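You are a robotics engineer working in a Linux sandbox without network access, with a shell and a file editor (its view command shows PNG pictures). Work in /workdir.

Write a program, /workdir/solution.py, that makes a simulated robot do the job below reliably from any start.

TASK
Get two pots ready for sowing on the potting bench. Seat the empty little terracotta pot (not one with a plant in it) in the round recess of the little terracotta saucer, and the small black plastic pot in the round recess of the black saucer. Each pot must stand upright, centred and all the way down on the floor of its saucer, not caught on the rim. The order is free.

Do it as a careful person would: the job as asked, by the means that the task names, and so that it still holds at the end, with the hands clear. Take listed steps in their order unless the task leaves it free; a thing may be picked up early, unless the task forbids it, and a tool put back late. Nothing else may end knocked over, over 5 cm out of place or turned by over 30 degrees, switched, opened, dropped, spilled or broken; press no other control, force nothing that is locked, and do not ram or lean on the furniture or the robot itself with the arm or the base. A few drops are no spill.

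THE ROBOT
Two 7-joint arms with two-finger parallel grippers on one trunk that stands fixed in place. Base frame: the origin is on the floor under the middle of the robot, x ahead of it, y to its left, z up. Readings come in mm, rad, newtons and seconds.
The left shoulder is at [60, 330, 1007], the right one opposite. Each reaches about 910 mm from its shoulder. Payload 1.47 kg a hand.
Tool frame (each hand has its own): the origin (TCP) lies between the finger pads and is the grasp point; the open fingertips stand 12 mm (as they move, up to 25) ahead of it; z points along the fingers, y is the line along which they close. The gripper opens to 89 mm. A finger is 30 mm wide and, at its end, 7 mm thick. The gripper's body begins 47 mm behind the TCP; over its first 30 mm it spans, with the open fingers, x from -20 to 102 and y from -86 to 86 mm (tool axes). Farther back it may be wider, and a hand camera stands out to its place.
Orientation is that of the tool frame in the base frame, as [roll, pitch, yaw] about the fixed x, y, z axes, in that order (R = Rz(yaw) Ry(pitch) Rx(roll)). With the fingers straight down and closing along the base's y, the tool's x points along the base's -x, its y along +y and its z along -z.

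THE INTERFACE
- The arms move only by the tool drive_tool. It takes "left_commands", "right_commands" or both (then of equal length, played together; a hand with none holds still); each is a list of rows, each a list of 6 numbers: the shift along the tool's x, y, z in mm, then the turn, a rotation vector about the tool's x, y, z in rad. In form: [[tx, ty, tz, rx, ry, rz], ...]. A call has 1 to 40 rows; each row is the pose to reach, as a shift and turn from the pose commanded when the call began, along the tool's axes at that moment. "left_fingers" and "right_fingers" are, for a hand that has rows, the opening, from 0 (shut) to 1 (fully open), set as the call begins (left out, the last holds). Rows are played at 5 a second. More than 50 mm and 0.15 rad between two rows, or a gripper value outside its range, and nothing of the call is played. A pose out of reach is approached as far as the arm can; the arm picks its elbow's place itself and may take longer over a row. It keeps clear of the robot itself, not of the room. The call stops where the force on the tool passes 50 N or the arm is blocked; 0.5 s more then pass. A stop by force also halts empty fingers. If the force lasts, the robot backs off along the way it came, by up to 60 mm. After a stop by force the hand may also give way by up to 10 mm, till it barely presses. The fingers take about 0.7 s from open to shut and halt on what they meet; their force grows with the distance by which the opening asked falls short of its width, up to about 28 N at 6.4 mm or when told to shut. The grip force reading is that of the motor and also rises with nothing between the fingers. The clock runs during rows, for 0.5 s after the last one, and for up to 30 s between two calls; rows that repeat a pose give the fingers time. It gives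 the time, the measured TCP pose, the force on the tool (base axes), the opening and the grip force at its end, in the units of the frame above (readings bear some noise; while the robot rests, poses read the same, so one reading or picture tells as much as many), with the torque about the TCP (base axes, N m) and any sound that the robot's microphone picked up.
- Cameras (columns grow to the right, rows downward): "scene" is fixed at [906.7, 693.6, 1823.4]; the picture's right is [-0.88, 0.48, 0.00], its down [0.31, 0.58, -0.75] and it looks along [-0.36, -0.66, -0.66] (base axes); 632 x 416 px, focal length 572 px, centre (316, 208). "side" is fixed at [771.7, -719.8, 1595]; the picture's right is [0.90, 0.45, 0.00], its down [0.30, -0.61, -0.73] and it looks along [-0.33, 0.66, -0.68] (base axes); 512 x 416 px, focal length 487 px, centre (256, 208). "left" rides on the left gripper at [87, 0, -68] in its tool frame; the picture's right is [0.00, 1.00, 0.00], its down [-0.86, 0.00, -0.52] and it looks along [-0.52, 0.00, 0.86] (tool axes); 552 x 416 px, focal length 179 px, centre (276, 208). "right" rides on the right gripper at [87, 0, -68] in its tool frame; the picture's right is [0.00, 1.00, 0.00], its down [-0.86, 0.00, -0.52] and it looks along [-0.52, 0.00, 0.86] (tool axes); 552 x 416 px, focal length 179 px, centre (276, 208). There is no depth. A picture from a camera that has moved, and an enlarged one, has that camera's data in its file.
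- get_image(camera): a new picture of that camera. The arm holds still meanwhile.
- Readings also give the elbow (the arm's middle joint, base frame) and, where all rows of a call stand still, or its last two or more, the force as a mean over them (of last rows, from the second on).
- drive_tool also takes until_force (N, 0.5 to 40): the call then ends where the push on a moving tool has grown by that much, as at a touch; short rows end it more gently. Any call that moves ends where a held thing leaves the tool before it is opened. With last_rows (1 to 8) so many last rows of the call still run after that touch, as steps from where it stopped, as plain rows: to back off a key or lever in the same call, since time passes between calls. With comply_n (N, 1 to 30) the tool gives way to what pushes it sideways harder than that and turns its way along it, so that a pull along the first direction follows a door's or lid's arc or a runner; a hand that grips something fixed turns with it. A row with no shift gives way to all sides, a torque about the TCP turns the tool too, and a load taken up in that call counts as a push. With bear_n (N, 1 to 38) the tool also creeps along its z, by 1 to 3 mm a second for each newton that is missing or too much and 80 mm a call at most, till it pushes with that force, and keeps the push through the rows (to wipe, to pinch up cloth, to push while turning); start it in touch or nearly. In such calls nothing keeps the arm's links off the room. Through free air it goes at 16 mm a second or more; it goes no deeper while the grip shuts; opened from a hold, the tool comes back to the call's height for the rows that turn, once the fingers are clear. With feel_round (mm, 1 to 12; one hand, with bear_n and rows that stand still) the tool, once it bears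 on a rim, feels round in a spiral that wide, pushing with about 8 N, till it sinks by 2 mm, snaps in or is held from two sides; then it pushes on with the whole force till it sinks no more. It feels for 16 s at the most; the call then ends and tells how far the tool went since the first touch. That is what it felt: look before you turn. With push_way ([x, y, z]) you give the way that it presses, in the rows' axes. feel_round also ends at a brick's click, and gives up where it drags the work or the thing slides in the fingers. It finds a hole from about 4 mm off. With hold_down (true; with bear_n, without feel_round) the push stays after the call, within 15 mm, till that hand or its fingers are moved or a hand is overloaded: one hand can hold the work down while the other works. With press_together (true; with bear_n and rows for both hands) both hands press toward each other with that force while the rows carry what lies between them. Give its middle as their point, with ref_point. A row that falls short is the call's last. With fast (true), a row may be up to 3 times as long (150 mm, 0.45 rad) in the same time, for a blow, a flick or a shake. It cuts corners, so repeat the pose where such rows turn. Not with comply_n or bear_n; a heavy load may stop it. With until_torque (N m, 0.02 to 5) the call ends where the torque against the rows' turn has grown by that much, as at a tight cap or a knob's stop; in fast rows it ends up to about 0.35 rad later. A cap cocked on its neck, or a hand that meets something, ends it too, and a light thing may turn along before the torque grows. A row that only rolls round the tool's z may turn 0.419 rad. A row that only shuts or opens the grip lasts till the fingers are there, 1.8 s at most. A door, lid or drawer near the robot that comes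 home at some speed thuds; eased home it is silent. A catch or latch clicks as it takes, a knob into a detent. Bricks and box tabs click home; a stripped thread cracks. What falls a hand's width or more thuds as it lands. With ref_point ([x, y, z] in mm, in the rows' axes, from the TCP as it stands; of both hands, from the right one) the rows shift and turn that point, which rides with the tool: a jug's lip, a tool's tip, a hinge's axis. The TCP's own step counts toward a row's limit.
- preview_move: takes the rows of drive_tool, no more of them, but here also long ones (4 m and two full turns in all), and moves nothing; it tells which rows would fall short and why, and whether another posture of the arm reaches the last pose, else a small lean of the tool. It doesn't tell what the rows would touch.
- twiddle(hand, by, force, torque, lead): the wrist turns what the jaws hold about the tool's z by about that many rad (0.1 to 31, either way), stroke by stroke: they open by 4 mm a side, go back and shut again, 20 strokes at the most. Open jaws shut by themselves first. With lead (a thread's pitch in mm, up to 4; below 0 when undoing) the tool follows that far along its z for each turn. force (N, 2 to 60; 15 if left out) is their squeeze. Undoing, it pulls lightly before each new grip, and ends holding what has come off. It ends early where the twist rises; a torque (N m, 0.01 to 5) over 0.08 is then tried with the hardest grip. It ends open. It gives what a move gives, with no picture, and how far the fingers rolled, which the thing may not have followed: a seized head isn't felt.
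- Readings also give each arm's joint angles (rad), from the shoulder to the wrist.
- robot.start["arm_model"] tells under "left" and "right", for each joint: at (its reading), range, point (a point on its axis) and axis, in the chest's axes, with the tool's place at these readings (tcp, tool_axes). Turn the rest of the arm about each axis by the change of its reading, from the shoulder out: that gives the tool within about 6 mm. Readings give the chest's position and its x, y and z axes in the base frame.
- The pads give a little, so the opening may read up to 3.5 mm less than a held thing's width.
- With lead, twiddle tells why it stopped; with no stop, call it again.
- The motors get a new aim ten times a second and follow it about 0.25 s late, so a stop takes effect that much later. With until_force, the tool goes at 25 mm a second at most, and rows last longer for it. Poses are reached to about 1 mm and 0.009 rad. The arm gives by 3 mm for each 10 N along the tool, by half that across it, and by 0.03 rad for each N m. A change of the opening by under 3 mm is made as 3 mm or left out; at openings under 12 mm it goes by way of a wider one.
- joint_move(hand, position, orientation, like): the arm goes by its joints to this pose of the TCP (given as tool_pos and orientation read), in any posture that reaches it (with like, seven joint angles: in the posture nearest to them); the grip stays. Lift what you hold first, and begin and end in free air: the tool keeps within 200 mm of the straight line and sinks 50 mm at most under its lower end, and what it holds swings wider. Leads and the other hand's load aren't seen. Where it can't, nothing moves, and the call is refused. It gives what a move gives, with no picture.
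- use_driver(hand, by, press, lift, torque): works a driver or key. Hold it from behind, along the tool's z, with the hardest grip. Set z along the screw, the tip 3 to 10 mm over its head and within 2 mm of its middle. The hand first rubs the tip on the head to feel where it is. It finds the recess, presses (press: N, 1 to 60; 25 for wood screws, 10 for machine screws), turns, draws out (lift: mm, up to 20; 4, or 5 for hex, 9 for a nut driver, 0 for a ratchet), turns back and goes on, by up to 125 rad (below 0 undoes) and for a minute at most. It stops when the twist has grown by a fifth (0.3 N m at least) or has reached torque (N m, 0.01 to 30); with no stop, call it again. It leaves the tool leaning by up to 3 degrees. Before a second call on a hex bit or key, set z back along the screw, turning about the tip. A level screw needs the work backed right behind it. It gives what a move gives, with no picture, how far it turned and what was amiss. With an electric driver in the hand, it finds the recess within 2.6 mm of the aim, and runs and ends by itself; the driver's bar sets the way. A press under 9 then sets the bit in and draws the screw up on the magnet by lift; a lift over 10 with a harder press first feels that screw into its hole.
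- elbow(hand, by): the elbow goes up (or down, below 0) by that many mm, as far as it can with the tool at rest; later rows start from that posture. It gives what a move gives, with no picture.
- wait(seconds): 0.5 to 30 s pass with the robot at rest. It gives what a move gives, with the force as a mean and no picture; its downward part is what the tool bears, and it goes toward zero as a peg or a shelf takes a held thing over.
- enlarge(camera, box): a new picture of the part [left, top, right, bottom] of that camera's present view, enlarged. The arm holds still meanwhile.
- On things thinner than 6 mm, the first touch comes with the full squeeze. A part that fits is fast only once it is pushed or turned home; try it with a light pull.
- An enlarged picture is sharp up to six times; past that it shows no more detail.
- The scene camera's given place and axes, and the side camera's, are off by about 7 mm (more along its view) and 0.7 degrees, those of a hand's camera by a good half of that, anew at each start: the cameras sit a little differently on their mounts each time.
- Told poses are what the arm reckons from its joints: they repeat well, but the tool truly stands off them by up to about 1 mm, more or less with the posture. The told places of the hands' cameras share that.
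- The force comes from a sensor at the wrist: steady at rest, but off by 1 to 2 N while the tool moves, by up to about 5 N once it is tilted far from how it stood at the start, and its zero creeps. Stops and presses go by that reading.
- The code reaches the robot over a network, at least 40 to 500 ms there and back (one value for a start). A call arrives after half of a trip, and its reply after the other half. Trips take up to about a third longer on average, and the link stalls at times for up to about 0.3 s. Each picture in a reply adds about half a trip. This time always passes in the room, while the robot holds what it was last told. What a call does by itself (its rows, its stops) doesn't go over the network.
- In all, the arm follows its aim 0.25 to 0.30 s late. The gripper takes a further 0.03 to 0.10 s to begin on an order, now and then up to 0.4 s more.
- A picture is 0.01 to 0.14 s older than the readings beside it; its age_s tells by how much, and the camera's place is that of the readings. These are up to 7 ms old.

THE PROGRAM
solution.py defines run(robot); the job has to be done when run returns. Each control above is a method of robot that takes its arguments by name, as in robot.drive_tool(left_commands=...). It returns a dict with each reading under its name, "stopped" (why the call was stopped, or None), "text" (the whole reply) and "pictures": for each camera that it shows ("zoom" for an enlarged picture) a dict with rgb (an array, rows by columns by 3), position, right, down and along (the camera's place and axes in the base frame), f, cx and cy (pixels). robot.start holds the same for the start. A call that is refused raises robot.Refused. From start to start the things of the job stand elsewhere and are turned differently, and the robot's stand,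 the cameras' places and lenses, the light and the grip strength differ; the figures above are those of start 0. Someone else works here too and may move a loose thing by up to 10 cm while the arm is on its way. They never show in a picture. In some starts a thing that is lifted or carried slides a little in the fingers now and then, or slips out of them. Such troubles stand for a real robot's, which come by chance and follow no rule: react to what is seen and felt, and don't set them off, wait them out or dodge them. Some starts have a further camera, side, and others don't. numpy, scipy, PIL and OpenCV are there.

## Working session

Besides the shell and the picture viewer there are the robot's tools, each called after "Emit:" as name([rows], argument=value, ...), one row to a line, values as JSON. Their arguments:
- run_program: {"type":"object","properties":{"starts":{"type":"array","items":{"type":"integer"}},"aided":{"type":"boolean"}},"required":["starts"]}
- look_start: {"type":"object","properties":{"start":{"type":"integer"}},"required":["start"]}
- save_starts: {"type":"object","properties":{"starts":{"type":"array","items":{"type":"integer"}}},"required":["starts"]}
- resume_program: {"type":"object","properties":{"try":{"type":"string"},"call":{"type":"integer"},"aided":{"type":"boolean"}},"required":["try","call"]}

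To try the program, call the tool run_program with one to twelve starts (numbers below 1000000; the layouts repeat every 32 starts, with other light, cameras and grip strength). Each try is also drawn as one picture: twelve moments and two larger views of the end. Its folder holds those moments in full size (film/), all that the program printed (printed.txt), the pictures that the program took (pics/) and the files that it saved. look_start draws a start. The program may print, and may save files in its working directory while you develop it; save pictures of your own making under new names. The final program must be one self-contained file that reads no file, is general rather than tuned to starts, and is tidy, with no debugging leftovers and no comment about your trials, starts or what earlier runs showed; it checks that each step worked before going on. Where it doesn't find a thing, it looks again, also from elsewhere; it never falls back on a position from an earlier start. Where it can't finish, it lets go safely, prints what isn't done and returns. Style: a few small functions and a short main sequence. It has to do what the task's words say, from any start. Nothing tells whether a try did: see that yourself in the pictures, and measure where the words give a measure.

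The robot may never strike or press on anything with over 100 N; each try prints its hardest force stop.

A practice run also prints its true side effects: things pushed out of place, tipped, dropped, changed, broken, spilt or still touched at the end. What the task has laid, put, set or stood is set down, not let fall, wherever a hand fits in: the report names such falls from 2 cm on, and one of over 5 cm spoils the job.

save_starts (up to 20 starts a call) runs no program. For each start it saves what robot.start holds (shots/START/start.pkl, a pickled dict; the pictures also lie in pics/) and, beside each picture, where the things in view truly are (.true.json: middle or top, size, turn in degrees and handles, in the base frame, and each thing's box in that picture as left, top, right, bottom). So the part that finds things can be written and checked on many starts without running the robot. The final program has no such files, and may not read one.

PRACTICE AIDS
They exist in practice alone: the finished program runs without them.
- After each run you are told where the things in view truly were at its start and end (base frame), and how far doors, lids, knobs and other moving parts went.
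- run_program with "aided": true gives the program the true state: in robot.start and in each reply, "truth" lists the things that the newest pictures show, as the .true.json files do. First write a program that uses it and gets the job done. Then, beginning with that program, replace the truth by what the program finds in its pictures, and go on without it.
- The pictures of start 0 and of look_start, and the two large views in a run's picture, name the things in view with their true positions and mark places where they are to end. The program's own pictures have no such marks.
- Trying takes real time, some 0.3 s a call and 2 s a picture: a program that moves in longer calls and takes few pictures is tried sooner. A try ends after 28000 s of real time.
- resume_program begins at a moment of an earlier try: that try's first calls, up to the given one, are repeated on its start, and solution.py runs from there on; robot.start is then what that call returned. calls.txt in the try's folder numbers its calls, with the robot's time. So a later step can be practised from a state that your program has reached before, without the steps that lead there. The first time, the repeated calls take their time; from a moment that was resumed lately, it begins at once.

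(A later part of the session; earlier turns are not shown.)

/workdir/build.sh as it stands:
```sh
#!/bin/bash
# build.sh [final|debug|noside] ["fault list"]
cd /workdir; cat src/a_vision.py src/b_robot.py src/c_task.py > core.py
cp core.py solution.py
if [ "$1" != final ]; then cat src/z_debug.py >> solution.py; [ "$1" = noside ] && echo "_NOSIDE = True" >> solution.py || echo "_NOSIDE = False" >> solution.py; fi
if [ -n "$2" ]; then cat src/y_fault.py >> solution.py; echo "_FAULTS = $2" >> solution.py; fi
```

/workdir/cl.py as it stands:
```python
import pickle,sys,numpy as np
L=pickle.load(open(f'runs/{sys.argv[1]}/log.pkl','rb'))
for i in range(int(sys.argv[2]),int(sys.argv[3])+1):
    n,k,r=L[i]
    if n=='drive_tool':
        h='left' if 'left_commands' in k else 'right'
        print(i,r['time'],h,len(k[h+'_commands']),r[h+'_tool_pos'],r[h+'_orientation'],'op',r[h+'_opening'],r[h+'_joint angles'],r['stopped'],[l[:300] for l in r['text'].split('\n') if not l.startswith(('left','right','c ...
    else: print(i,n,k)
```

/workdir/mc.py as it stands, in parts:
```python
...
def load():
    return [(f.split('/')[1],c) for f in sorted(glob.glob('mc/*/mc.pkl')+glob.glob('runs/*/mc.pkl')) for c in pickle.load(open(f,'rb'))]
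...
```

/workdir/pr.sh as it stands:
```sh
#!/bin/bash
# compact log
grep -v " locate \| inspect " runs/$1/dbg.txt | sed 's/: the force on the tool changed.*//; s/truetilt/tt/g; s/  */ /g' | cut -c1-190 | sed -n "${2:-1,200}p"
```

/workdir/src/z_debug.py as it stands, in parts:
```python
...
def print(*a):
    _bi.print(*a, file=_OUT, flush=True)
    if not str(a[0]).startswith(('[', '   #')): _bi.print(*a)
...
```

Emit:
run_program(starts=[131,132,133,135,136,137,138,139,142,143,144,147], aided=true)

```text
start 131: the program ran to its end; ended at 88 s after 75 calls; force stops 0; side effects: none; picture: runs/014_start131/film.png
truly, at the start (base frame, mm): little clay pot middle [546.0, 69.0, 930.0], turned 114.0 degrees; clay saucer top [672.0, -314.0, 886.0], turned -26.0 degrees; small plastic plant pot middle [763.0, -45.0, 928.0], turned -72.0 degrees; black saucer top [574.0, -122.0, 884.0], turned 55.0 degrees; scrubbing brush middle [599.0, 553.0, 922.0], turned -70.0 degrees; white measuring bowl middle [600.0, 340.0, 906.0], turned 0.0 degrees; black saucer middle [574.0, -122.0, 890.0], turned 55.0 degrees
truly, at the end (base frame, mm): little clay pot middle [672.0, -314.0, 936.0], turned 69.0 degrees; clay saucer top [672.0, -314.0, 886.0], turned -26.0 degrees; small plastic plant pot middle [573.0, -122.0, 932.0], turned -79.0 degrees; black saucer top [574.0, -122.0, 884.0], turned 55.0 degrees; scrubbing brush middle [599.0, 553.0, 922.0], turned -70.0 degrees
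truly, parts that move: plant food pump slides from 0 (shut) to 13 (open) mm: -0 at the start, -0 to -0 on the way, -0 at the end; right potting bench drawer slides from 0 (shut) to 385 (open) mm: 0 at the start, 0 to 0 on the way, 0 at the end; left potting bench drawer slides from 0 (shut) to 385 (open) mm: 0 at the start, 0 to 0 on the way, 0 at the end
The clay pot is seated in the clay saucer.
The black pot is seated in the black saucer.

start 132: the program ran to its end; ended at 96 s after 76 calls; force stops 0; side effects: none; picture: runs/014_start132/film.png
truly, at the start (base frame, mm): little clay pot middle [686.0, 90.0, 930.0], turned -51.0 degrees; clay saucer top [591.0, -221.0, 886.0], turned -77.0 degrees; small plastic plant pot middle [778.0, -282.0, 928.0], turned 122.0 degrees; black saucer top [826.0, -69.0, 884.0], turned -179.0 degrees; little clay saucer middle [591.0, -221.0, 890.0], turned -77.0 degrees; white measuring bowl middle [600.0, 340.0, 906.0], turned 0.0 degrees
truly, at the end (base frame, mm): little clay pot middle [591.0, -221.0, 936.0], turned -43.0 degrees; clay saucer top [591.0, -221.0, 886.0], turned -76.0 degrees; small plastic plant pot middle [826.0, -69.0, 932.0], turned 100.0 degrees; black saucer top [826.0, -69.0, 884.0], turned -179.0 degrees; scrubbing brush middle [599.0, 553.0, 922.0], turned -70.0 degrees
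truly, parts that move: left potting bench drawer slides from 0 (shut) to 385 (open) mm: 0 at the start, 0 to 0 on the way, 0 at the end; plant food pump slides from 0 (shut) to 13 (open) mm: -0 at the start, -0 to -0 on the way, -0 at the end; right potting bench drawer slides from 0 (shut) to 385 (open) mm: 0 at the start, 0 to 0 on the way, 0 at the end
The clay pot is seated in the clay saucer.
The black pot is seated in the black saucer.

start 133: the program ran to its end; ended at 104 s after 75 calls; force stops 0; side effects: none; picture: runs/014_start133/film.png
truly, at the start (base frame, mm): little clay pot middle [522.0, 177.0, 930.0], turned -116.0 degrees; clay saucer top [576.0, -350.0, 886.0], turned 67.0 degrees; small plastic plant pot middle [764.0, -106.0, 928.0], turned 31.0 degrees; black saucer top [526.0, -149.0, 884.0], turned -10.0 degrees; scrubbing brush middle [599.0, 553.0, 922.0], turned -70.0 degrees; black saucer middle [526.0, -149.0, 890.0], turned -10.0 degrees; white measuring bowl middle [600.0, 340.0, 906.0], turned 0.0 degrees; little clay saucer middle [576.0, -350.0, 890.0], turned 67.0 degrees
truly, at the end (base frame, mm): little clay pot middle [577.0, -350.0, 936.0], turned 169.0 degrees; clay saucer top [576.0, -350.0, 886.0], turned 67.0 degrees; small plastic plant pot middle [527.0, -148.0, 932.0], turned 36.0 degrees; black saucer top [526.0, -149.0, 884.0], turned -10.0 degrees; scrubbing brush middle [599.0, 553.0, 922.0], turned -70.0 degrees; little clay saucer middle [576.0, -350.0, 890.0], turned 67.0 degrees
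truly, parts that move: plant food pump slides from 0 (shut) to 13 (open) mm: -0 at the start, -0 to -0 on the way, -0 at the end; right potting bench drawer slides from 0 (shut) to 385 (open) mm: 0 at the start, 0 to 0 on the way, 0 at the end; left potting bench drawer slides from 0 (shut) to 385 (open) mm: 0 at the start, 0 to 0 on the way, 0 at the end
The clay pot is seated in the clay saucer.
The black pot is seated in the black saucer.

start 135: the program ran to its end; ended at 167 s after 135 calls; force stops 0; side effects: none; picture: runs/014_start135/film.png
truly, at the start (base frame, mm): little clay pot middle [719.0, 149.0, 930.0], turned 151.0 degrees; clay saucer top [744.0, -360.0, 886.0], turned -69.0 degrees; small plastic plant pot middle [665.0, -163.0, 928.0], turned -71.0 degrees; black saucer top [703.0, -22.0, 884.0], turned -176.0 degrees; scrubbing brush middle [599.0, 553.0, 922.0], turned -70.0 degrees; white measuring bowl middle [600.0, 340.0, 906.0], turned 0.0 degrees
truly, at the end (base frame, mm): little clay pot middle [744.0, -361.0, 936.0], turned 108.0 degrees; clay saucer top [744.0, -360.0, 886.0], turned -69.0 degrees; small plastic plant pot middle [703.0, -22.0, 932.0], turned -45.0 degrees; black saucer top [703.0, -22.0, 884.0], turned -176.0 degrees; scrubbing brush middle [599.0, 553.0, 922.0], turned -70.0 degrees
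truly, parts that move: left potting bench drawer slides from 0 (shut) to 385 (open) mm: 0 at the start, 0 to 0 on the way, 0 at the end; plant food pump slides from 0 (shut) to 13 (open) mm: -0 at the start, -0 to -0 on the way, -0 at the end
The clay pot is seated in the clay saucer.
The black pot is seated in the black saucer.

start 136: the program ran to its end; ended at 101 s after 79 calls; force stops 0; side effects: none; picture: runs/014_start136/film.png
truly, at the start (base frame, mm): little clay pot middle [762.0, 30.0, 930.0], turned -177.0 degrees; clay saucer top [527.0, -375.0, 886.0], turned -108.0 degrees; small plastic plant pot middle [822.0, -308.0, 928.0], turned -6.0 degrees; black saucer top [832.0, -105.0, 884.0], turned 90.0 degrees; scrubbing brush middle [599.0, 553.0, 922.0], turned -70.0 degrees; little clay saucer middle [527.0, -375.0, 890.0], turned -108.0 degrees; white measuring bowl middle [600.0, 340.0, 906.0], turned 0.0 degrees; red cup of grit middle [790.0, 420.0, 935.0], turned 0.0 degrees
truly, at the end (base frame, mm): little clay pot middle [527.0, -375.0, 936.0], turned -167.0 degrees; clay saucer top [527.0, -375.0, 886.0], turned -108.0 degrees; small plastic plant pot middle [832.0, -105.0, 932.0], turned 18.0 degrees; black saucer top [832.0, -105.0, 884.0], turned 90.0 degrees; little clay saucer middle [527.0, -375.0, 890.0], turned -108.0 degrees; scrubbing brush middle [599.0, 553.0, 922.0], turned -70.0 degrees
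truly, parts that move: plant food pump slides from 0 (shut) to 13 (open) mm: -0 at the start, -0 to -0 on the way, -0 at the end; left potting bench drawer slides from 0 (shut) to 385 (open) mm: 0 at the start, 0 to 0 on the way, 0 at the end
The clay pot is seated in the clay saucer.
The black pot is seated in the black saucer.

start 137: the program ran to its end; ended at 140 s after 99 calls; force stops 0; side effects: none; picture: runs/014_start137/film.png
truly, at the start (base frame, mm): little clay pot middle [532.0, 234.0, 930.0], turned 75.0 degrees; clay saucer top [779.0, -301.0, 886.0], turned 49.0 degrees; small plastic plant pot middle [717.0, -27.0, 928.0], turned 20.0 degrees; black saucer top [528.0, 4.0, 884.0], turned 9.0 degrees; black saucer middle [528.0, 4.0, 890.0], turned 9.0 degrees; white measuring bowl middle [600.0, 390.0, 906.0], turned 0.0 degrees
truly, at the end (base frame, mm): little clay pot middle [779.0, -301.0, 936.0], turned 30.0 degrees; clay saucer top [779.0, -301.0, 886.0], turned 49.0 degrees; small plastic plant pot middle [529.0, 4.0, 932.0], turned 5.0 degrees; black saucer top [528.0, 4.0, 884.0], turned 9.0 degrees; scrubbing brush middle [599.0, 603.0, 922.0], turned -70.0 degrees; white measuring bowl middle [600.0, 390.0, 906.0], turned 0.0 degrees
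truly, parts that move: right potting bench drawer slides from 0 (shut) to 385 (open) mm: 0 at the start, 0 to 0 on the way, 0 at the end; left potting bench drawer slides from 0 (shut) to 385 (open) mm: 0 at the start, 0 to 0 on the way, 0 at the end
Looking again: the right arm did not get there: stopped in row 8 (right hand): the held thing left the tool; the commanded pose is now the measured one
The clay pot is seated in the clay saucer.
The black pot is seated in the black saucer.

start 138: the program ran to its end; ended at 95 s after 76 calls; force stops 0; side effects: none; picture: runs/014_start138/film.png
truly, at the start (base frame, mm): little clay pot middle [556.0, 147.0, 930.0], turned 110.0 degrees; clay saucer top [547.0, -339.0, 886.0], turned 127.0 degrees; small plastic plant pot middle [811.0, -247.0, 928.0], turned 83.0 degrees; black saucer top [561.0, -138.0, 884.0], turned 23.0 degrees; little clay saucer middle [547.0, -339.0, 890.0], turned 127.0 degrees; black saucer middle [561.0, -138.0, 890.0], turned 23.0 degrees; white measuring bowl middle [600.0, 340.0, 906.0], turned 0.0 degrees
truly, at the end (base frame, mm): little clay pot middle [547.0, -341.0, 936.0], turned 80.0 degrees; clay saucer top [547.0, -339.0, 886.0], turned 127.0 degrees; small plastic plant pot middle [562.0, -138.0, 932.0], turned 106.0 degrees; black saucer top [561.0, -138.0, 884.0], turned 23.0 degrees; scrubbing brush middle [599.0, 553.0, 922.0], turned -70.0 degrees; little clay saucer middle [547.0, -339.0, 890.0], turned 127.0 degrees
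truly, parts that move: left potting bench drawer slides from 0 (shut) to 385 (open) mm: 0 at the start, 0 to 0 on the way, 0 at the end; plant food pump slides from 0 (shut) to 13 (open) mm: -0 at the start, -0 to -0 on the way, -0 at the end
The clay pot is seated in the clay saucer.
The black pot is seated in the black saucer.

start 139: the program ran to its end; ended at 103 s after 71 calls; force stops 0; side effects: none; picture: runs/014_start139/film.png
truly, at the start (base frame, mm): little clay pot middle [568.0, 153.0, 930.0], turned -112.0 degrees; clay saucer top [636.0, -346.0, 886.0], turned 1.0 degrees; small plastic plant pot middle [700.0, -185.0, 928.0], turned 174.0 degrees; black saucer top [694.0, -47.0, 884.0], turned 14.0 degrees; scrubbing brush middle [649.0, 603.0, 922.0], turned -70.0 degrees; white measuring bowl middle [650.0, 390.0, 906.0], turned 0.0 degrees; little clay saucer middle [636.0, -346.0, 890.0], turned 1.0 degrees
truly, at the end (base frame, mm): little clay pot middle [637.0, -347.0, 936.0], turned -158.0 degrees; clay saucer top [636.0, -346.0, 886.0], turned 1.0 degrees; small plastic plant pot middle [694.0, -47.0, 932.0], turned 175.0 degrees; black saucer top [694.0, -47.0, 884.0], turned 14.0 degrees
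truly, parts that move: left potting bench drawer slides from 0 (shut) to 385 (open) mm: 0 at the start, 0 to 0 on the way, 0 at the end; right potting bench drawer slides from 0 (shut) to 385 (open) mm: 0 at the start, 0 to 0 on the way, 0 at the end
The clay pot is seated in the clay saucer.
The black pot is seated in the black saucer.

start 142: the program ran to its end; ended at 88 s after 75 calls; force stops 0; side effects: none; picture: runs/014_start142/film.png
truly, at the start (base frame, mm): little clay pot middle [582.0, 132.0, 930.0], turned 94.0 degrees; clay saucer top [534.0, -442.0, 886.0], turned 96.0 degrees; small plastic plant pot middle [714.0, -113.0, 928.0], turned -142.0 degrees; black saucer top [544.0, -194.0, 884.0], turned -79.0 degrees; scrubbing brush middle [599.0, 503.0, 922.0], turned -70.0 degrees; black saucer middle [544.0, -194.0, 890.0], turned -79.0 degrees; white measuring bowl middle [600.0, 290.0, 906.0], turned 0.0 degrees; little clay saucer middle [534.0, -442.0, 890.0], turned 96.0 degrees
truly, at the end (base frame, mm): little clay pot middle [534.0, -441.0, 936.0], turned 50.0 degrees; clay saucer top [534.0, -442.0, 886.0], turned 96.0 degrees; small plastic plant pot middle [544.0, -194.0, 932.0], turned -144.0 degrees; black saucer top [544.0, -194.0, 884.0], turned -79.0 degrees; little clay saucer middle [534.0, -442.0, 890.0], turned 96.0 degrees; scrubbing brush middle [599.0, 503.0, 922.0], turned -70.0 degrees
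truly, parts that move: plant food pump slides from 0 (shut) to 13 (open) mm: -0 at the start, -0 to -0 on the way, -0 at the end; left potting bench drawer slides from 0 (shut) to 385 (open) mm: 0 at the start, 0 to 0 on the way, 0 at the end; right potting bench drawer slides from 0 (shut) to 385 (open) mm: 0 at the start, 0 to 0 on the way, 0 at the end
The clay pot is seated in the clay saucer.
The black pot is seated in the black saucer.

start 143: the program ran to its end; ended at 133 s after 93 calls; force stops 0; side effects: none; picture: runs/014_start143/film.png
truly, at the start (base frame, mm): little clay pot middle [594.0, 167.0, 930.0], turned -22.0 degrees; clay saucer top [560.0, -279.0, 886.0], turned -61.0 degrees; small plastic plant pot middle [758.0, -287.0, 928.0], turned -75.0 degrees; black saucer top [609.0, -100.0, 884.0], turned 116.0 degrees; little clay saucer middle [560.0, -279.0, 890.0], turned -61.0 degrees; black saucer middle [609.0, -100.0, 890.0], turned 116.0 degrees
truly, at the end (base frame, mm): little clay pot middle [561.0, -279.0, 936.0], turned -63.0 degrees; clay saucer top [560.0, -279.0, 886.0], turned -61.0 degrees; small plastic plant pot middle [609.0, -100.0, 932.0], turned -75.0 degrees; black saucer top [609.0, -100.0, 884.0], turned 116.0 degrees; scrubbing brush middle [599.0, 553.0, 922.0], turned -70.0 degrees
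truly, parts that move: right potting bench drawer slides from 0 (shut) to 385 (open) mm: 0 at the start, 0 to 0 on the way, 0 at the end; plant food pump slides from 0 (shut) to 13 (open) mm: -0 at the start, -0 to -0 on the way, -0 at the end; left potting bench drawer slides from 0 (shut) to 385 (open) mm: 0 at the start, 0 to 0 on the way, 0 at the end
Looking again: the clay pot is not in front of the fingers
The clay pot is seated in the clay saucer.
The black pot is seated in the black saucer.

start 144: the program ran to its end; ended at 109 s after 79 calls; force stops 0; side effects: none; picture: runs/014_start144/film.png
truly, at the start (base frame, mm): little clay pot middle [518.0, 130.0, 930.0], turned -91.0 degrees; clay saucer top [711.0, -338.0, 886.0], turned -172.0 degrees; small plastic plant pot middle [712.0, 20.0, 928.0], turned 2.0 degrees; black saucer top [553.0, -67.0, 884.0], turned -67.0 degrees; white measuring bowl middle [600.0, 340.0, 906.0], turned 0.0 degrees; black saucer middle [553.0, -67.0, 890.0], turned -67.0 degrees; yellow bowl of vinegar middle [766.0, 180.0, 910.0], turned 0.0 degrees
truly, at the end (base frame, mm): little clay pot middle [711.0, -338.0, 936.0], turned -135.0 degrees; clay saucer top [711.0, -338.0, 886.0], turned -172.0 degrees; small plastic plant pot middle [551.0, -66.0, 932.0], turned -14.0 degrees; black saucer top [553.0, -67.0, 884.0], turned -67.0 degrees; scrubbing brush middle [599.0, 553.0, 922.0], turned -70.0 degrees
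truly, parts that move: plant food pump slides from 0 (shut) to 13 (open) mm: -0 at the start, -0 to -0 on the way, -0 at the end; left potting bench drawer slides from 0 (shut) to 385 (open) mm: 0 at the start, 0 to 0 on the way, 0 at the end
The clay pot is seated in the clay saucer.
The black pot is seated in the black saucer.

start 147: the program ran to its end; ended at 150 s after 82 calls; force stops 0; side effects: none; picture: runs/014_start147/film.png
truly, at the start (base frame, mm): little clay pot middle [640.0, 159.0, 930.0], turned -29.0 degrees; clay saucer top [606.0, -220.0, 886.0], turned -41.0 degrees; small plastic plant pot middle [821.0, -288.0, 928.0], turned -14.0 degrees; black saucer top [537.0, -62.0, 884.0], turned -93.0 degrees; black saucer middle [537.0, -62.0, 890.0], turned -93.0 degrees; little clay saucer middle [606.0, -220.0, 890.0], turned -41.0 degrees; white measuring bowl middle [600.0, 340.0, 906.0], turned 0.0 degrees
truly, at the end (base frame, mm): little clay pot middle [607.0, -220.0, 936.0], turned -82.0 degrees; clay saucer top [606.0, -220.0, 886.0], turned -41.0 degrees; small plastic plant pot middle [539.0, -61.0, 932.0], turned -5.0 degrees; black saucer top [537.0, -62.0, 884.0], turned -93.0 degrees; scrubbing brush middle [599.0, 553.0, 922.0], turned -70.0 degrees
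truly, parts that move: left potting bench drawer slides from 0 (shut) to 385 (open) mm: 0 at the start, 0 to 0 on the way, 0 at the end; plant food pump slides from 0 (shut) to 13 (open) mm: -0 at the start, -0 to -0 on the way, -0 at the end
The clay pot is seated in the clay saucer.
The black pot is seated in the black saucer.
```

```bash
cd /workdir && ./pr.sh 014_start137 | grep -B3 -A5 -m1 "left the tool" | cut -c1-170; echo; ./pr.sh 014_start135 | grep -v "^ #" | cut -c1-185 | sed -n 1,40p; python cl.py 012_start64 16 16 | cut -c1-100;  python - <<'E'
import pickle
for run in ('012_start64','014_start137'):
    L=pickle.load(open(f'runs/{run}/log.pkl','rb'))
    for i,(n,k,r) in enumerate(L):
        if r.get('stopped') and 'left the tool' in r['stopped']:
            print(run,i,len(k['right_commands']),[x for x in r['text'].split('\n') if 'sound' in x])
            for j in range(i-3,i+25):
                for t in L[j][2].get('truth') or []:
                    if t['name'] in('little clay pot','small plastic plant pot') and j in (i-3,i+5,i+6,i+7,i+8): print('  ',j,t['name'],t.get('centre'),t.get('tilt'))
E
```

```text
[14] measure black pot [734. -74.9 879.1] tilt 0.2 ERR [ 0.9 0. -0.9] tt 0 0.94
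 #16 30.9 right n4 [685.6, -87.6, 968.0] F[-0.2, 0.5, 0.8] op10.3 
[20] measure black pot [732.9 -76. 914.3] tilt 1.6 ERR [ 0.3 0.3 -0.7] tt 2 0.95
 #21 35.8 right n14 [585.8, -17.7, 1006.2] F[0.2, 0.2, 0.1] op0.0 stopped in row 8 (right hand): the held thing left the tool; the commanded pose is now the measured one 
Looking again: the right arm did not get there: stopped in row 8 (right hand): the held thing left the tool; the commanded pose is now the measured one
[29] make_plan black pot right direct True cost 0.7 posture [564. 1.5] pitch 0
[33] is_seated black pot False off [152.9 -47.4 -3.9]
[35] measure black pot [680.7 -43.5 880. ] tilt 0.5 ERR [-0.4 -1. -0. ] tt 0 0.87
[37] measure black pot [680.5 -43.8 879.9] tilt 0.4 ERR [-0.4 -1.1 -0.1] tt 0 0.91

[0] make_plan black pot right direct True cost 1.8 posture [516.1 -1.6] pitch 0
[5] is_seated black pot False off [ -36.7 -140.4 -3.9]
[7] measure black pot [ 664.4 -164.2 880.2] tilt 0.7 ERR [-0.9 -0.7 0.2] tt 0 0.91
[9] measure black pot [ 664.3 -164. 880. ] tilt 0.9 ERR [-1. -0.3 -0. ] tt 0 0.92
[15] measure black pot [ 660.8 -163.2 910. ] tilt 1.2 ERR [-0.3 -0.7 -1. ] tt 2 0.97
[19] measure black pot [700.7 -22.2 917.1] tilt 0.3 ERR [-0.2 0.6 0.1] tt 1 0.94 | black saucer [703. -22.9 879.9] tilt 0.0 ERR [ 0. -0.9 -0.1] tt 0 1.00
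[23] measure black pot [702.8 -23.8 893.5] tilt 0.1 ERR [-0.3 0.2 0.5] tt 0 0.96 | black saucer [703. -23. 879.9] tilt 0.0 ERR [-0. -1. -0.1] tt 0 1.00
[30] measure black pot [699.2 -22.1 884. ] tilt 0.1 ERR [ 0.1 -1.1 -0. ] tt 0 0.95 | black saucer [703.1 -23.5 880. ] tilt 0.0 ERR [ 0.1 -1.5 -0. ] tt 0 1.00
[30] is_seated black pot False off [-3.9 1.3 -0. ]
[30] make_plan black pot right direct True cost 1.9 posture [587.9 -1.7] pitch 0
[36] measure black pot [699.3 -21.8 884.1] tilt 0.1 ERR [ 0.3 -0.8 0.1] tt 0 0.96 | black saucer [703.3 -23.1 879.9] tilt 0.0 ERR [ 0.3 -1.1 -0.1] tt 0 1.00
[36] is_seated black pot False off [-4. 1.3 0.1]
[38] measure black pot [698.2 -21.5 884.4] tilt 0.3 ERR [-0.8 -0.2 0.4] tt 0 0.88
[40] measure black pot [697.5 -21. 884.4] tilt 0.4 ERR [-1.5 0.3 0.4] tt 0 0.93
[46] measure black pot [696.1 -20.9 913.1] tilt 0.7 ERR [-0.7 0.6 -0.9] tt 1 0.98
[50] measure black pot [703.6 -23.9 916.7] tilt 0.3 ERR [-0.4 0.4 -0.3] tt 0 0.96 | black saucer [703.3 -22.7 879.8] tilt 0.0 ERR [ 0.3 -0.6 -0.2] tt 0 1.00
[54] measure black pot [703.6 -21.9 892.8] tilt 0.3 ERR [-0.5 0.9 -0.2] tt 0 0.94 | black saucer [702.9 -22.5 879.9] tilt 0.0 ERR [-0.1 -0.5 -0.1] tt 0 1.00
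[61] measure black pot [702.6 -23. 884. ] tilt 0.1 ERR [-0.5 -1. 0. ] tt 0 0.96 | black saucer [703.2 -23.1 879.9] tilt 0.0 ERR [ 0.2 -1.1 -0.1] tt 0 1.00
[61] is_seated black pot True off [-0.6 0.1 0. ]
[61] make_plan clay pot right direct True cost 5.6 posture [585.8 -0.8] pitch -40
[65] make_plan clay pot left direct False cost 2.3 posture [579.9 -1.7] pitch 0
[70] is_seated clay pot False off [ 14.8 575.7 -6.2]
[72] measure clay pot [765.9 229.5 879.6] tilt 0.3 ERR [ 0.1 -0.6 0.1] tt 0 0.99
[74] measure clay pot [766.1 229.2 879.3] tilt 0.1 ERR [ 0.1 -0.9 -0.2] tt 0 1.00
[80] measure clay pot [760.6 228.8 913.2] tilt 2.3 ERR [-0.4 -0.6 -0.3] tt 2 0.99
[84] measure clay pot [758.1 129.9 913.4] tilt 0.8 ERR [ 0.4 -1.3 -1.2] tt 1 1.00
[89] is_seated clay pot False off [ 4.9 476.6 -7.2]
[89] make_plan clay pot right direct True cost 6.5 posture [585.4 -0.7] pitch -49
[94] is_seated clay pot False off [ 6.1 478.5 -6.1]
[96] measure clay pot [755.7 130.8 879.7] tilt 0.3 ERR [-0.4 0. 0.2] tt 0 0.99
[98] measure clay pot [755.9 130.9 879.7] tilt 0.6 ERR [-0.4 0.3 0.2] tt 0 0.99
[104] measure clay pot [758.1 132.5 919. ] tilt 4.7 ERR [-1.1 0.2 0.3] tt 5 0.99
[108] measure clay pot [ 748.7 -347.2 915.5] tilt 0.2 ERR [-1.4 0.7 0. ] tt 0 1.00 | clay saucer [ 743.4 -360. 880. ] tilt 0.0 ERR [-0.6 -0. 0. ] tt 0 1.00
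[112] measure clay pot [ 743. -360. 916.2] tilt 0.2 ERR [-1.1 -0.1 -0.3] tt 0 1.00 | clay saucer [ 743.3 -360.1 880. ] tilt 0.0 ERR [-0.7 -0.1 0. ] tt 0 0.99
[116] measure clay pot [ 743.8 -360.2 895.3] tilt 0.2 ERR [-1.3 0.7 -0.2] tt 0 1.00 | clay saucer [ 743.3 -360. 880. ] tilt 0.0 ERR [-0.7 -0. 0. ] tt 0 1.00
[123] measure clay pot [ 743.3 -361.7 886. ] tilt 0.2 ERR [-0.8 -0.8 0.5] tt 0 1.00 | clay saucer [ 743.3 -360.8 880. ] tilt 0.0 ERR [-0.7 -0.8 -0. ] tt 0 1.00
[123] is_seated clay pot True off [-0.1 -0.9 -0. ]
[133] measure clay pot [ 743.1 -357.9 886. ] tilt 0.1 ERR [-0.9 3. 0.5] tt 0 1.00 | clay saucer [ 743.3 -357.1 880. ] tilt 0.0 ERR [-0.7 2.9 -0. ] tt 0 0.99
[133] is_seated clay pot True off [-0.2 -0.8 0. ]
[135] measure black pot [700. -20.5 884. ] tilt 0.1 ERR [-3. 1.5 0. ] tt 0 0.97 | black saucer [700.4 -20.1 880. ] tilt 0.0 ERR [-2.6 1.9 -0. ] tt 0 0.99
16 26.6 right 7 [547.2, 82.0, 1010.2] [2.965, 0.004, 2.096] op 0.0 [1.056, 0.466, -0.456, 1.393, 0.1
012_start64 16 7 []
   13 little clay pot [592.0, 107.0, 930.0] 0
   13 small plastic plant pot [747.0, -242.0, 928.0] 0
   21 little clay pot [609.0, 112.0, 930.0] 0
   21 small plastic plant pot [747.0, -242.0, 928.0] 0
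   22 little clay pot [609.0, 112.0, 930.0] 0
   22 small plastic plant pot [747.0, -242.0, 928.0] 0
   23 little clay pot [609.0, 112.0, 930.0] 0
   23 small plastic plant pot [747.0, -242.0, 928.0] 0
   24 little clay pot [609.0, 112.0, 930.0] 0
   24 small plastic plant pot [747.0, -242.0, 928.0] 0
014_start137 21 14 []
   18 little clay pot [532.0, 234.0, 930.0] 0
   18 small plastic plant pot [734.0, -76.0, 963.0] 2
   26 little clay pot [532.0, 234.0, 930.0] 0
   26 small plastic plant pot [681.0, -43.0, 928.0] 0
   27 little clay pot [532.0, 234.0, 930.0] 0
   27 small plastic plant pot [681.0, -43.0, 928.0] 0
   28 little clay pot [532.0, 234.0, 930.0] 0
   28 small plastic plant pot [681.0, -43.0, 928.0] 0
   29 little clay pot [532.0, 234.0, 930.0] 0
   29 small plastic plant pot [681.0, -43.0, 928.0] 0
```

```bash
cd /workdir && ./build.sh noside && rm -rf src_bak1 && cp -r src src_bak2
```

```text
(no output)
```

Emit:
run_program(starts=[160,161,162,166,167,168,172,173,177,178,180,181], aided=true)

```text
start 160: the program ran to its end; ended at 98 s after 59 calls; force stops 0; side effects: none; picture: runs/015_start160/film.png
truly, at the start (base frame, mm): little clay pot middle [528.0, 93.0, 930.0], turned -63.0 degrees; clay saucer top [551.0, -387.0, 886.0], turned 177.0 degrees; small plastic plant pot middle [747.0, -242.0, 928.0], turned -85.0 degrees; black saucer top [652.0, -84.0, 884.0], turned 152.0 degrees; black saucer middle [652.0, -84.0, 890.0], turned 152.0 degrees; little clay saucer middle [551.0, -387.0, 890.0], turned 177.0 degrees; white measuring bowl middle [600.0, 340.0, 906.0], turned 0.0 degrees
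truly, at the end (base frame, mm): little clay pot middle [552.0, -387.0, 936.0], turned -108.0 degrees; clay saucer top [551.0, -387.0, 886.0], turned 177.0 degrees; small plastic plant pot middle [652.0, -85.0, 932.0], turned -69.0 degrees; black saucer top [652.0, -84.0, 884.0], turned 152.0 degrees; scrubbing brush middle [599.0, 553.0, 922.0], turned -70.0 degrees; little clay saucer middle [551.0, -387.0, 890.0], turned 177.0 degrees
truly, parts that move: left potting bench drawer slides from 0 (shut) to 385 (open) mm: 0 at the start, 0 to 0 on the way, 0 at the end; right potting bench drawer slides from 0 (shut) to 385 (open) mm: 0 at the start, 0 to 0 on the way, 0 at the end
The clay pot is seated in the clay saucer.
The black pot is seated in the black saucer.

start 161: the program ran to its end; ended at 115 s after 75 calls; force stops 0; side effects: none; picture: runs/015_start161/film.png
truly, at the start (base frame, mm): little clay pot middle [327.0, 443.0, 930.0], turned -4.0 degrees; clay saucer top [716.0, 273.0, 886.0], turned 33.0 degrees; small plastic plant pot middle [669.0, 536.0, 928.0], turned 24.0 degrees; black saucer top [419.0, 306.0, 884.0], turned -42.0 degrees; black saucer middle [419.0, 306.0, 890.0], turned -42.0 degrees; yellow bowl of vinegar middle [381.0, 706.0, 910.0], turned 45.0 degrees; funnel middle [579.0, 677.0, 942.0], turned -45.0 degrees; white measuring bowl middle [149.0, 700.0, 906.0], turned 45.0 degrees
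truly, at the end (base frame, mm): little clay pot middle [715.0, 272.0, 936.0], turned -122.0 degrees; clay saucer top [716.0, 273.0, 886.0], turned 33.0 degrees; small plastic plant pot middle [419.0, 307.0, 932.0], turned -50.0 degrees; black saucer top [419.0, 306.0, 884.0], turned -42.0 degrees; plant food pump middle [418.0, 842.0, 1114.0], slid to -0.0 (shut 0.0, open 13.0); yellow bowl of vinegar middle [381.0, 706.0, 910.0], turned 45.0 degrees; black saucer middle [419.0, 306.0, 890.0], turned -42.0 degrees; white measuring bowl middle [149.0, 700.0, 906.0], turned 45.0 degrees; funnel middle [579.0, 677.0, 942.0], turned -45.0 degrees; liquid plant food middle [430.0, 854.0, 985.0], turned 45.0 degrees
truly, parts that move: left potting bench drawer slides from 0 (shut) to 385 (open) mm: 0 at the start, 0 to 0 on the way, 0 at the end; right potting bench drawer slides from 0 (shut) to 385 (open) mm: 0 at the start, 0 to 0 on the way, 0 at the end; plant food pump slides from 0 (shut) to 13 (open) mm: -0 at the start, -0 to -0 on the way, -0 at the end
The clay pot is seated in the clay saucer.
The black pot is seated in the black saucer.

start 162: the program ran to its end; ended at 141 s after 112 calls; force stops 2, the hardest at 50 N; side effects: none; picture: runs/015_start162/film.png
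truly, at the start (base frame, mm): little clay pot middle [553.0, 41.0, 930.0], turned 136.0 degrees; clay saucer top [613.0, -396.0, 886.0], turned -64.0 degrees; small plastic plant pot middle [698.0, -33.0, 928.0], turned -89.0 degrees; black saucer top [706.0, -223.0, 884.0], turned -31.0 degrees; white measuring bowl middle [600.0, 290.0, 906.0], turned 0.0 degrees; little clay saucer middle [613.0, -396.0, 890.0], turned -64.0 degrees
truly, at the end (base frame, mm): little clay pot middle [613.0, -396.0, 936.0], turned 90.0 degrees; clay saucer top [613.0, -396.0, 886.0], turned -64.0 degrees; small plastic plant pot middle [703.0, -223.0, 932.0], turned -99.0 degrees; black saucer top [706.0, -223.0, 884.0], turned -31.0 degrees; scrubbing brush middle [599.0, 503.0, 922.0], turned -70.0 degrees
truly, parts that move: left potting bench drawer slides from 0 (shut) to 385 (open) mm: 0 at the start, 0 to 0 on the way, 0 at the end; plant food pump slides from 0 (shut) to 13 (open) mm: -0 at the start, -0 to -0 on the way, -0 at the end
The clay pot is seated in the clay saucer.
The black pot is seated in the black saucer.

start 166: the program ran to its end; ended at 108 s after 74 calls; force stops 0; side effects: none; picture: runs/015_start166/film.png
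truly, at the start (base frame, mm): little clay pot middle [608.0, 113.0, 930.0], turned -101.0 degrees; clay saucer top [700.0, -352.0, 886.0], turned 178.0 degrees; small plastic plant pot middle [538.0, -295.0, 928.0], turned 145.0 degrees; black saucer top [701.0, -197.0, 884.0], turned -94.0 degrees; scrubbing brush middle [599.0, 503.0, 922.0], turned -70.0 degrees; white measuring bowl middle [600.0, 290.0, 906.0], turned 0.0 degrees; black saucer middle [701.0, -197.0, 890.0], turned -94.0 degrees; little clay saucer middle [700.0, -352.0, 890.0], turned 178.0 degrees; red cup of grit middle [790.0, 370.0, 935.0], turned 0.0 degrees
truly, at the end (base frame, mm): little clay pot middle [699.0, -352.0, 936.0], turned -103.0 degrees; clay saucer top [700.0, -352.0, 886.0], turned 178.0 degrees; small plastic plant pot middle [700.0, -198.0, 932.0], turned 160.0 degrees; black saucer top [701.0, -197.0, 884.0], turned -94.0 degrees; scrubbing brush middle [599.0, 503.0, 922.0], turned -70.0 degrees
truly, parts that move: left potting bench drawer slides from 0 (shut) to 385 (open) mm: 0 at the start, 0 to 0 on the way, 0 at the end; plant food pump slides from 0 (shut) to 13 (open) mm: -0 at the start, -0 to -0 on the way, -0 at the end; right potting bench drawer slides from 0 (shut) to 385 (open) mm: 0 at the start, 0 to 0 on the way, 0 at the end
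Looking again: the black pot is not in front of the fingers
The clay pot is seated in the clay saucer.
The black pot is seated in the black saucer.

start 167: the program ran to its end; ended at 133 s after 65 calls; force stops 0; side effects: none; picture: runs/015_start167/film.png
truly, at the start (base frame, mm): little clay pot middle [719.0, 149.0, 930.0], turned 151.0 degrees; clay saucer top [744.0, -360.0, 886.0], turned -69.0 degrees; small plastic plant pot middle [665.0, -163.0, 928.0], turned -71.0 degrees; black saucer top [703.0, -22.0, 884.0], turned -176.0 degrees; white measuring bowl middle [600.0, 340.0, 906.0], turned 0.0 degrees
truly, at the end (base frame, mm): little clay pot middle [744.0, -360.0, 936.0], turned 112.0 degrees; clay saucer top [744.0, -360.0, 886.0], turned -69.0 degrees; small plastic plant pot middle [704.0, -22.0, 932.0], turned -39.0 degrees; black saucer top [703.0, -22.0, 884.0], turned -176.0 degrees; scrubbing brush middle [599.0, 553.0, 922.0], turned -70.0 degrees
truly, parts that move: left potting bench drawer slides from 0 (shut) to 385 (open) mm: 0 at the start, 0 to 0 on the way, 0 at the end; plant food pump slides from 0 (shut) to 13 (open) mm: -0 at the start, -0 to -0 on the way, -0 at the end; right potting bench drawer slides from 0 (shut) to 385 (open) mm: 0 at the start, 0 to 0 on the way, 0 at the end
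The clay pot is seated in the clay saucer.
The black pot is seated in the black saucer.

start 168: the program ran to its end; ended at 115 s after 86 calls; force stops 0; side effects: none; picture: runs/015_start168/film.png
truly, at the start (base frame, mm): little clay pot middle [762.0, 30.0, 930.0], turned -177.0 degrees; clay saucer top [527.0, -375.0, 886.0], turned -108.0 degrees; small plastic plant pot middle [822.0, -308.0, 928.0], turned -6.0 degrees; black saucer top [832.0, -105.0, 884.0], turned 90.0 degrees; scrubbing brush middle [599.0, 553.0, 922.0], turned -70.0 degrees; little clay saucer middle [527.0, -375.0, 890.0], turned -108.0 degrees; white measuring bowl middle [600.0, 340.0, 906.0], turned 0.0 degrees; red cup of grit middle [790.0, 420.0, 935.0], turned 0.0 degrees
truly, at the end (base frame, mm): little clay pot middle [526.0, -375.0, 936.0], turned -167.0 degrees; clay saucer top [527.0, -375.0, 886.0], turned -108.0 degrees; small plastic plant pot middle [834.0, -106.0, 932.0], turned -22.0 degrees; black saucer top [832.0, -105.0, 884.0], turned 90.0 degrees; little clay saucer middle [527.0, -375.0, 890.0], turned -108.0 degrees; scrubbing brush middle [599.0, 553.0, 922.0], turned -70.0 degrees
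truly, parts that move: left potting bench drawer slides from 0 (shut) to 385 (open) mm: 0 at the start, 0 to 0 on the way, 0 at the end; plant food pump slides from 0 (shut) to 13 (open) mm: -0 at the start, -0 to -0 on the way, -0 at the end
The clay pot is seated in the clay saucer.
The black pot is seated in the black saucer.

start 172: the program ran to its end; ended at 84 s after 58 calls; force stops 0; side effects: none; picture: runs/015_start172/film.png
truly, at the start (base frame, mm): little clay pot middle [766.0, -114.0, 930.0], turned -107.0 degrees; clay saucer top [550.0, -376.0, 886.0], turned -102.0 degrees; small plastic plant pot middle [786.0, -370.0, 928.0], turned -53.0 degrees; black saucer top [541.0, -211.0, 884.0], turned -118.0 degrees; scrubbing brush middle [599.0, 553.0, 922.0], turned -70.0 degrees; white measuring bowl middle [600.0, 340.0, 906.0], turned 0.0 degrees; black saucer middle [541.0, -211.0, 890.0], turned -118.0 degrees; little clay saucer middle [550.0, -376.0, 890.0], turned -102.0 degrees; red cup of grit middle [790.0, 420.0, 935.0], turned 0.0 degrees
truly, at the end (base frame, mm): little clay pot middle [550.0, -375.0, 936.0], turned -155.0 degrees; clay saucer top [550.0, -376.0, 886.0], turned -102.0 degrees; small plastic plant pot middle [542.0, -210.0, 932.0], turned -35.0 degrees; black saucer top [541.0, -211.0, 884.0], turned -118.0 degrees; scrubbing brush middle [599.0, 553.0, 922.0], turned -70.0 degrees; little clay saucer middle [550.0, -376.0, 890.0], turned -102.0 degrees
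truly, parts that move: plant food pump slides from 0 (shut) to 13 (open) mm: -0 at the start, -0 to -0 on the way, -0 at the end; right potting bench drawer slides from 0 (shut) to 385 (open) mm: 0 at the start, 0 to 0 on the way, 0 at the end
The clay pot is seated in the clay saucer.
The black pot is seated in the black saucer.

start 173: the program ran to its end; ended at 85 s after 62 calls; force stops 0; side effects: none; picture: runs/015_start173/film.png
truly, at the start (base frame, mm): little clay pot middle [548.0, 604.0, 930.0], turned -159.0 degrees; clay saucer top [593.0, 353.0, 886.0], turned -13.0 degrees; small plastic plant pot middle [819.0, 416.0, 928.0], turned 64.0 degrees; black saucer top [354.0, 403.0, 884.0], turned -123.0 degrees; black saucer middle [354.0, 403.0, 890.0], turned -123.0 degrees; little clay saucer middle [593.0, 353.0, 890.0], turned -13.0 degrees; yellow bowl of vinegar middle [462.0, 787.0, 910.0], turned 45.0 degrees; white measuring bowl middle [149.0, 700.0, 906.0], turned 45.0 degrees; funnel middle [660.0, 759.0, 942.0], turned -45.0 degrees; left potting bench drawer middle [281.0, 695.0, 741.0], slid to 0.0 (shut 0.0, open 385.0); plant food pump middle [499.0, 923.0, 1114.0], slid to -0.0 (shut 0.0, open 13.0)
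truly, at the end (base frame, mm): little clay pot middle [592.0, 352.0, 936.0], turned 171.0 degrees; clay saucer top [593.0, 353.0, 886.0], turned -13.0 degrees; small plastic plant pot middle [352.0, 401.0, 932.0], turned 144.0 degrees; black saucer top [354.0, 403.0, 884.0], turned -123.0 degrees; black saucer middle [354.0, 403.0, 890.0], turned -123.0 degrees; white measuring bowl middle [149.0, 700.0, 906.0], turned 45.0 degrees; yellow bowl of vinegar middle [462.0, 787.0, 910.0], turned 45.0 degrees
truly, parts that move: left potting bench drawer slides from 0 (shut) to 385 (open) mm: 0 at the start, 0 to 0 on the way, 0 at the end; plant food pump slides from 0 (shut) to 13 (open) mm: -0 at the start, -0 to -0 on the way, -0 at the end; right potting bench drawer slides from 0 (shut) to 385 (open) mm: 0 at the start, 0 to 0 on the way, 0 at the end
The clay pot is seated in the clay saucer.
The black pot is seated in the black saucer.

start 177: the program ran to its end; ended at 114 s after 59 calls; force stops 0; side effects: none; picture: runs/015_start177/film.png
truly, at the start (base frame, mm): little clay pot middle [565.0, 173.0, 930.0], turned 42.0 degrees; clay saucer top [577.0, -155.0, 886.0], turned -155.0 degrees; small plastic plant pot middle [773.0, -133.0, 928.0], turned 4.0 degrees; black saucer top [547.0, 5.0, 884.0], turned -107.0 degrees; little clay saucer middle [577.0, -155.0, 890.0], turned -155.0 degrees; black saucer middle [547.0, 5.0, 890.0], turned -107.0 degrees; white measuring bowl middle [600.0, 390.0, 906.0], turned 0.0 degrees
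truly, at the end (base frame, mm): little clay pot middle [578.0, -155.0, 936.0], turned 10.0 degrees; clay saucer top [577.0, -155.0, 886.0], turned -155.0 degrees; small plastic plant pot middle [548.0, 5.0, 932.0], turned 4.0 degrees; black saucer top [547.0, 5.0, 884.0], turned -107.0 degrees; scrubbing brush middle [599.0, 603.0, 922.0], turned -70.0 degrees; white measuring bowl middle [600.0, 390.0, 906.0], turned 0.0 degrees
truly, parts that move: right potting bench drawer slides from 0 (shut) to 385 (open) mm: 0 at the start, 0 to 0 on the way, 0 at the end; left potting bench drawer slides from 0 (shut) to 385 (open) mm: 0 at the start, 0 to 0 on the way, 0 at the end
The clay pot is seated in the clay saucer.
The black pot is seated in the black saucer.

start 178: the program ran to its end; ended at 114 s after 71 calls; force stops 0; side effects: none; picture: runs/015_start178/film.png
truly, at the start (base frame, mm): little clay pot middle [581.0, -78.0, 930.0], turned 176.0 degrees; clay saucer top [539.0, -417.0, 886.0], turned 138.0 degrees; small plastic plant pot middle [757.0, -248.0, 928.0], turned -89.0 degrees; black saucer top [736.0, -100.0, 884.0], turned 123.0 degrees; white measuring bowl middle [600.0, 290.0, 906.0], turned 0.0 degrees; black saucer middle [736.0, -100.0, 890.0], turned 123.0 degrees; little clay saucer middle [539.0, -417.0, 890.0], turned 138.0 degrees
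truly, at the end (base frame, mm): little clay pot middle [540.0, -417.0, 936.0], turned 102.0 degrees; clay saucer top [539.0, -417.0, 886.0], turned 138.0 degrees; small plastic plant pot middle [736.0, -102.0, 932.0], turned -73.0 degrees; black saucer top [736.0, -100.0, 884.0], turned 123.0 degrees; little clay saucer middle [539.0, -417.0, 890.0], turned 138.0 degrees; scrubbing brush middle [599.0, 503.0, 922.0], turned -70.0 degrees
truly, parts that move: left potting bench drawer slides from 0 (shut) to 385 (open) mm: 0 at the start, 0 to 0 on the way, 0 at the end; right potting bench drawer slides from 0 (shut) to 385 (open) mm: 0 at the start, 0 to 0 on the way, 0 at the end; plant food pump slides from 0 (shut) to 13 (open) mm: -0 at the start, -0 to -0 on the way, -0 at the end
The clay pot is seated in the clay saucer.
The black pot is seated in the black saucer.

start 180: the program ran to its end; ended at 125 s after 71 calls; force stops 0; side effects: none; picture: runs/015_start180/film.png
truly, at the start (base frame, mm): little clay pot middle [633.0, 30.0, 930.0], turned -159.0 degrees; clay saucer top [608.0, -413.0, 886.0], turned -153.0 degrees; small plastic plant pot middle [787.0, -365.0, 928.0], turned -94.0 degrees; black saucer top [658.0, -159.0, 884.0], turned -173.0 degrees; scrubbing brush middle [599.0, 503.0, 922.0], turned -70.0 degrees; white measuring bowl middle [600.0, 290.0, 906.0], turned 0.0 degrees; red cup of grit middle [790.0, 370.0, 935.0], turned 0.0 degrees; little clay saucer middle [608.0, -413.0, 890.0], turned -153.0 degrees
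truly, at the end (base frame, mm): little clay pot middle [606.0, -413.0, 936.0], turned 140.0 degrees; clay saucer top [608.0, -413.0, 886.0], turned -153.0 degrees; small plastic plant pot middle [658.0, -158.0, 932.0], turned -44.0 degrees; black saucer top [658.0, -159.0, 884.0], turned -173.0 degrees; scrubbing brush middle [599.0, 503.0, 922.0], turned -70.0 degrees; little clay saucer middle [608.0, -413.0, 890.0], turned -153.0 degrees
truly, parts that move: plant food pump slides from 0 (shut) to 13 (open) mm: -0 at the start, -0 to -0 on the way, -0 at the end; left potting bench drawer slides from 0 (shut) to 385 (open) mm: 0 at the start, 0 to 0 on the way, 0 at the end; right potting bench drawer slides from 0 (shut) to 385 (open) mm: 0 at the start, 0 to 0 on the way, 0 at the end
Looking again: the clay pot is not in front of the fingers
The clay pot is seated in the clay saucer.
The black pot is seated in the black saucer.

start 181: the program ran to its end; ended at 92 s after 66 calls; force stops 0; side effects: none; picture: runs/015_start181/film.png
truly, at the start (base frame, mm): little clay pot middle [561.0, 195.0, 930.0], turned -162.0 degrees; clay saucer top [540.0, -295.0, 886.0], turned 73.0 degrees; small plastic plant pot middle [739.0, -229.0, 928.0], turned -108.0 degrees; black saucer top [636.0, -19.0, 884.0], turned -160.0 degrees; little clay saucer middle [540.0, -295.0, 890.0], turned 73.0 degrees; black saucer middle [636.0, -19.0, 890.0], turned -160.0 degrees; white measuring bowl middle [600.0, 340.0, 906.0], turned 0.0 degrees
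truly, at the end (base frame, mm): little clay pot middle [539.0, -295.0, 936.0], turned 154.0 degrees; clay saucer top [540.0, -295.0, 886.0], turned 73.0 degrees; small plastic plant pot middle [636.0, -19.0, 932.0], turned -64.0 degrees; black saucer top [636.0, -19.0, 884.0], turned -160.0 degrees; scrubbing brush middle [599.0, 553.0, 922.0], turned -70.0 degrees; little clay saucer middle [540.0, -295.0, 890.0], turned 73.0 degrees
truly, parts that move: left potting bench drawer slides from 0 (shut) to 385 (open) mm: 0 at the start, 0 to 0 on the way, 0 at the end
The clay pot is seated in the clay saucer.
The black pot is seated in the black saucer.
```

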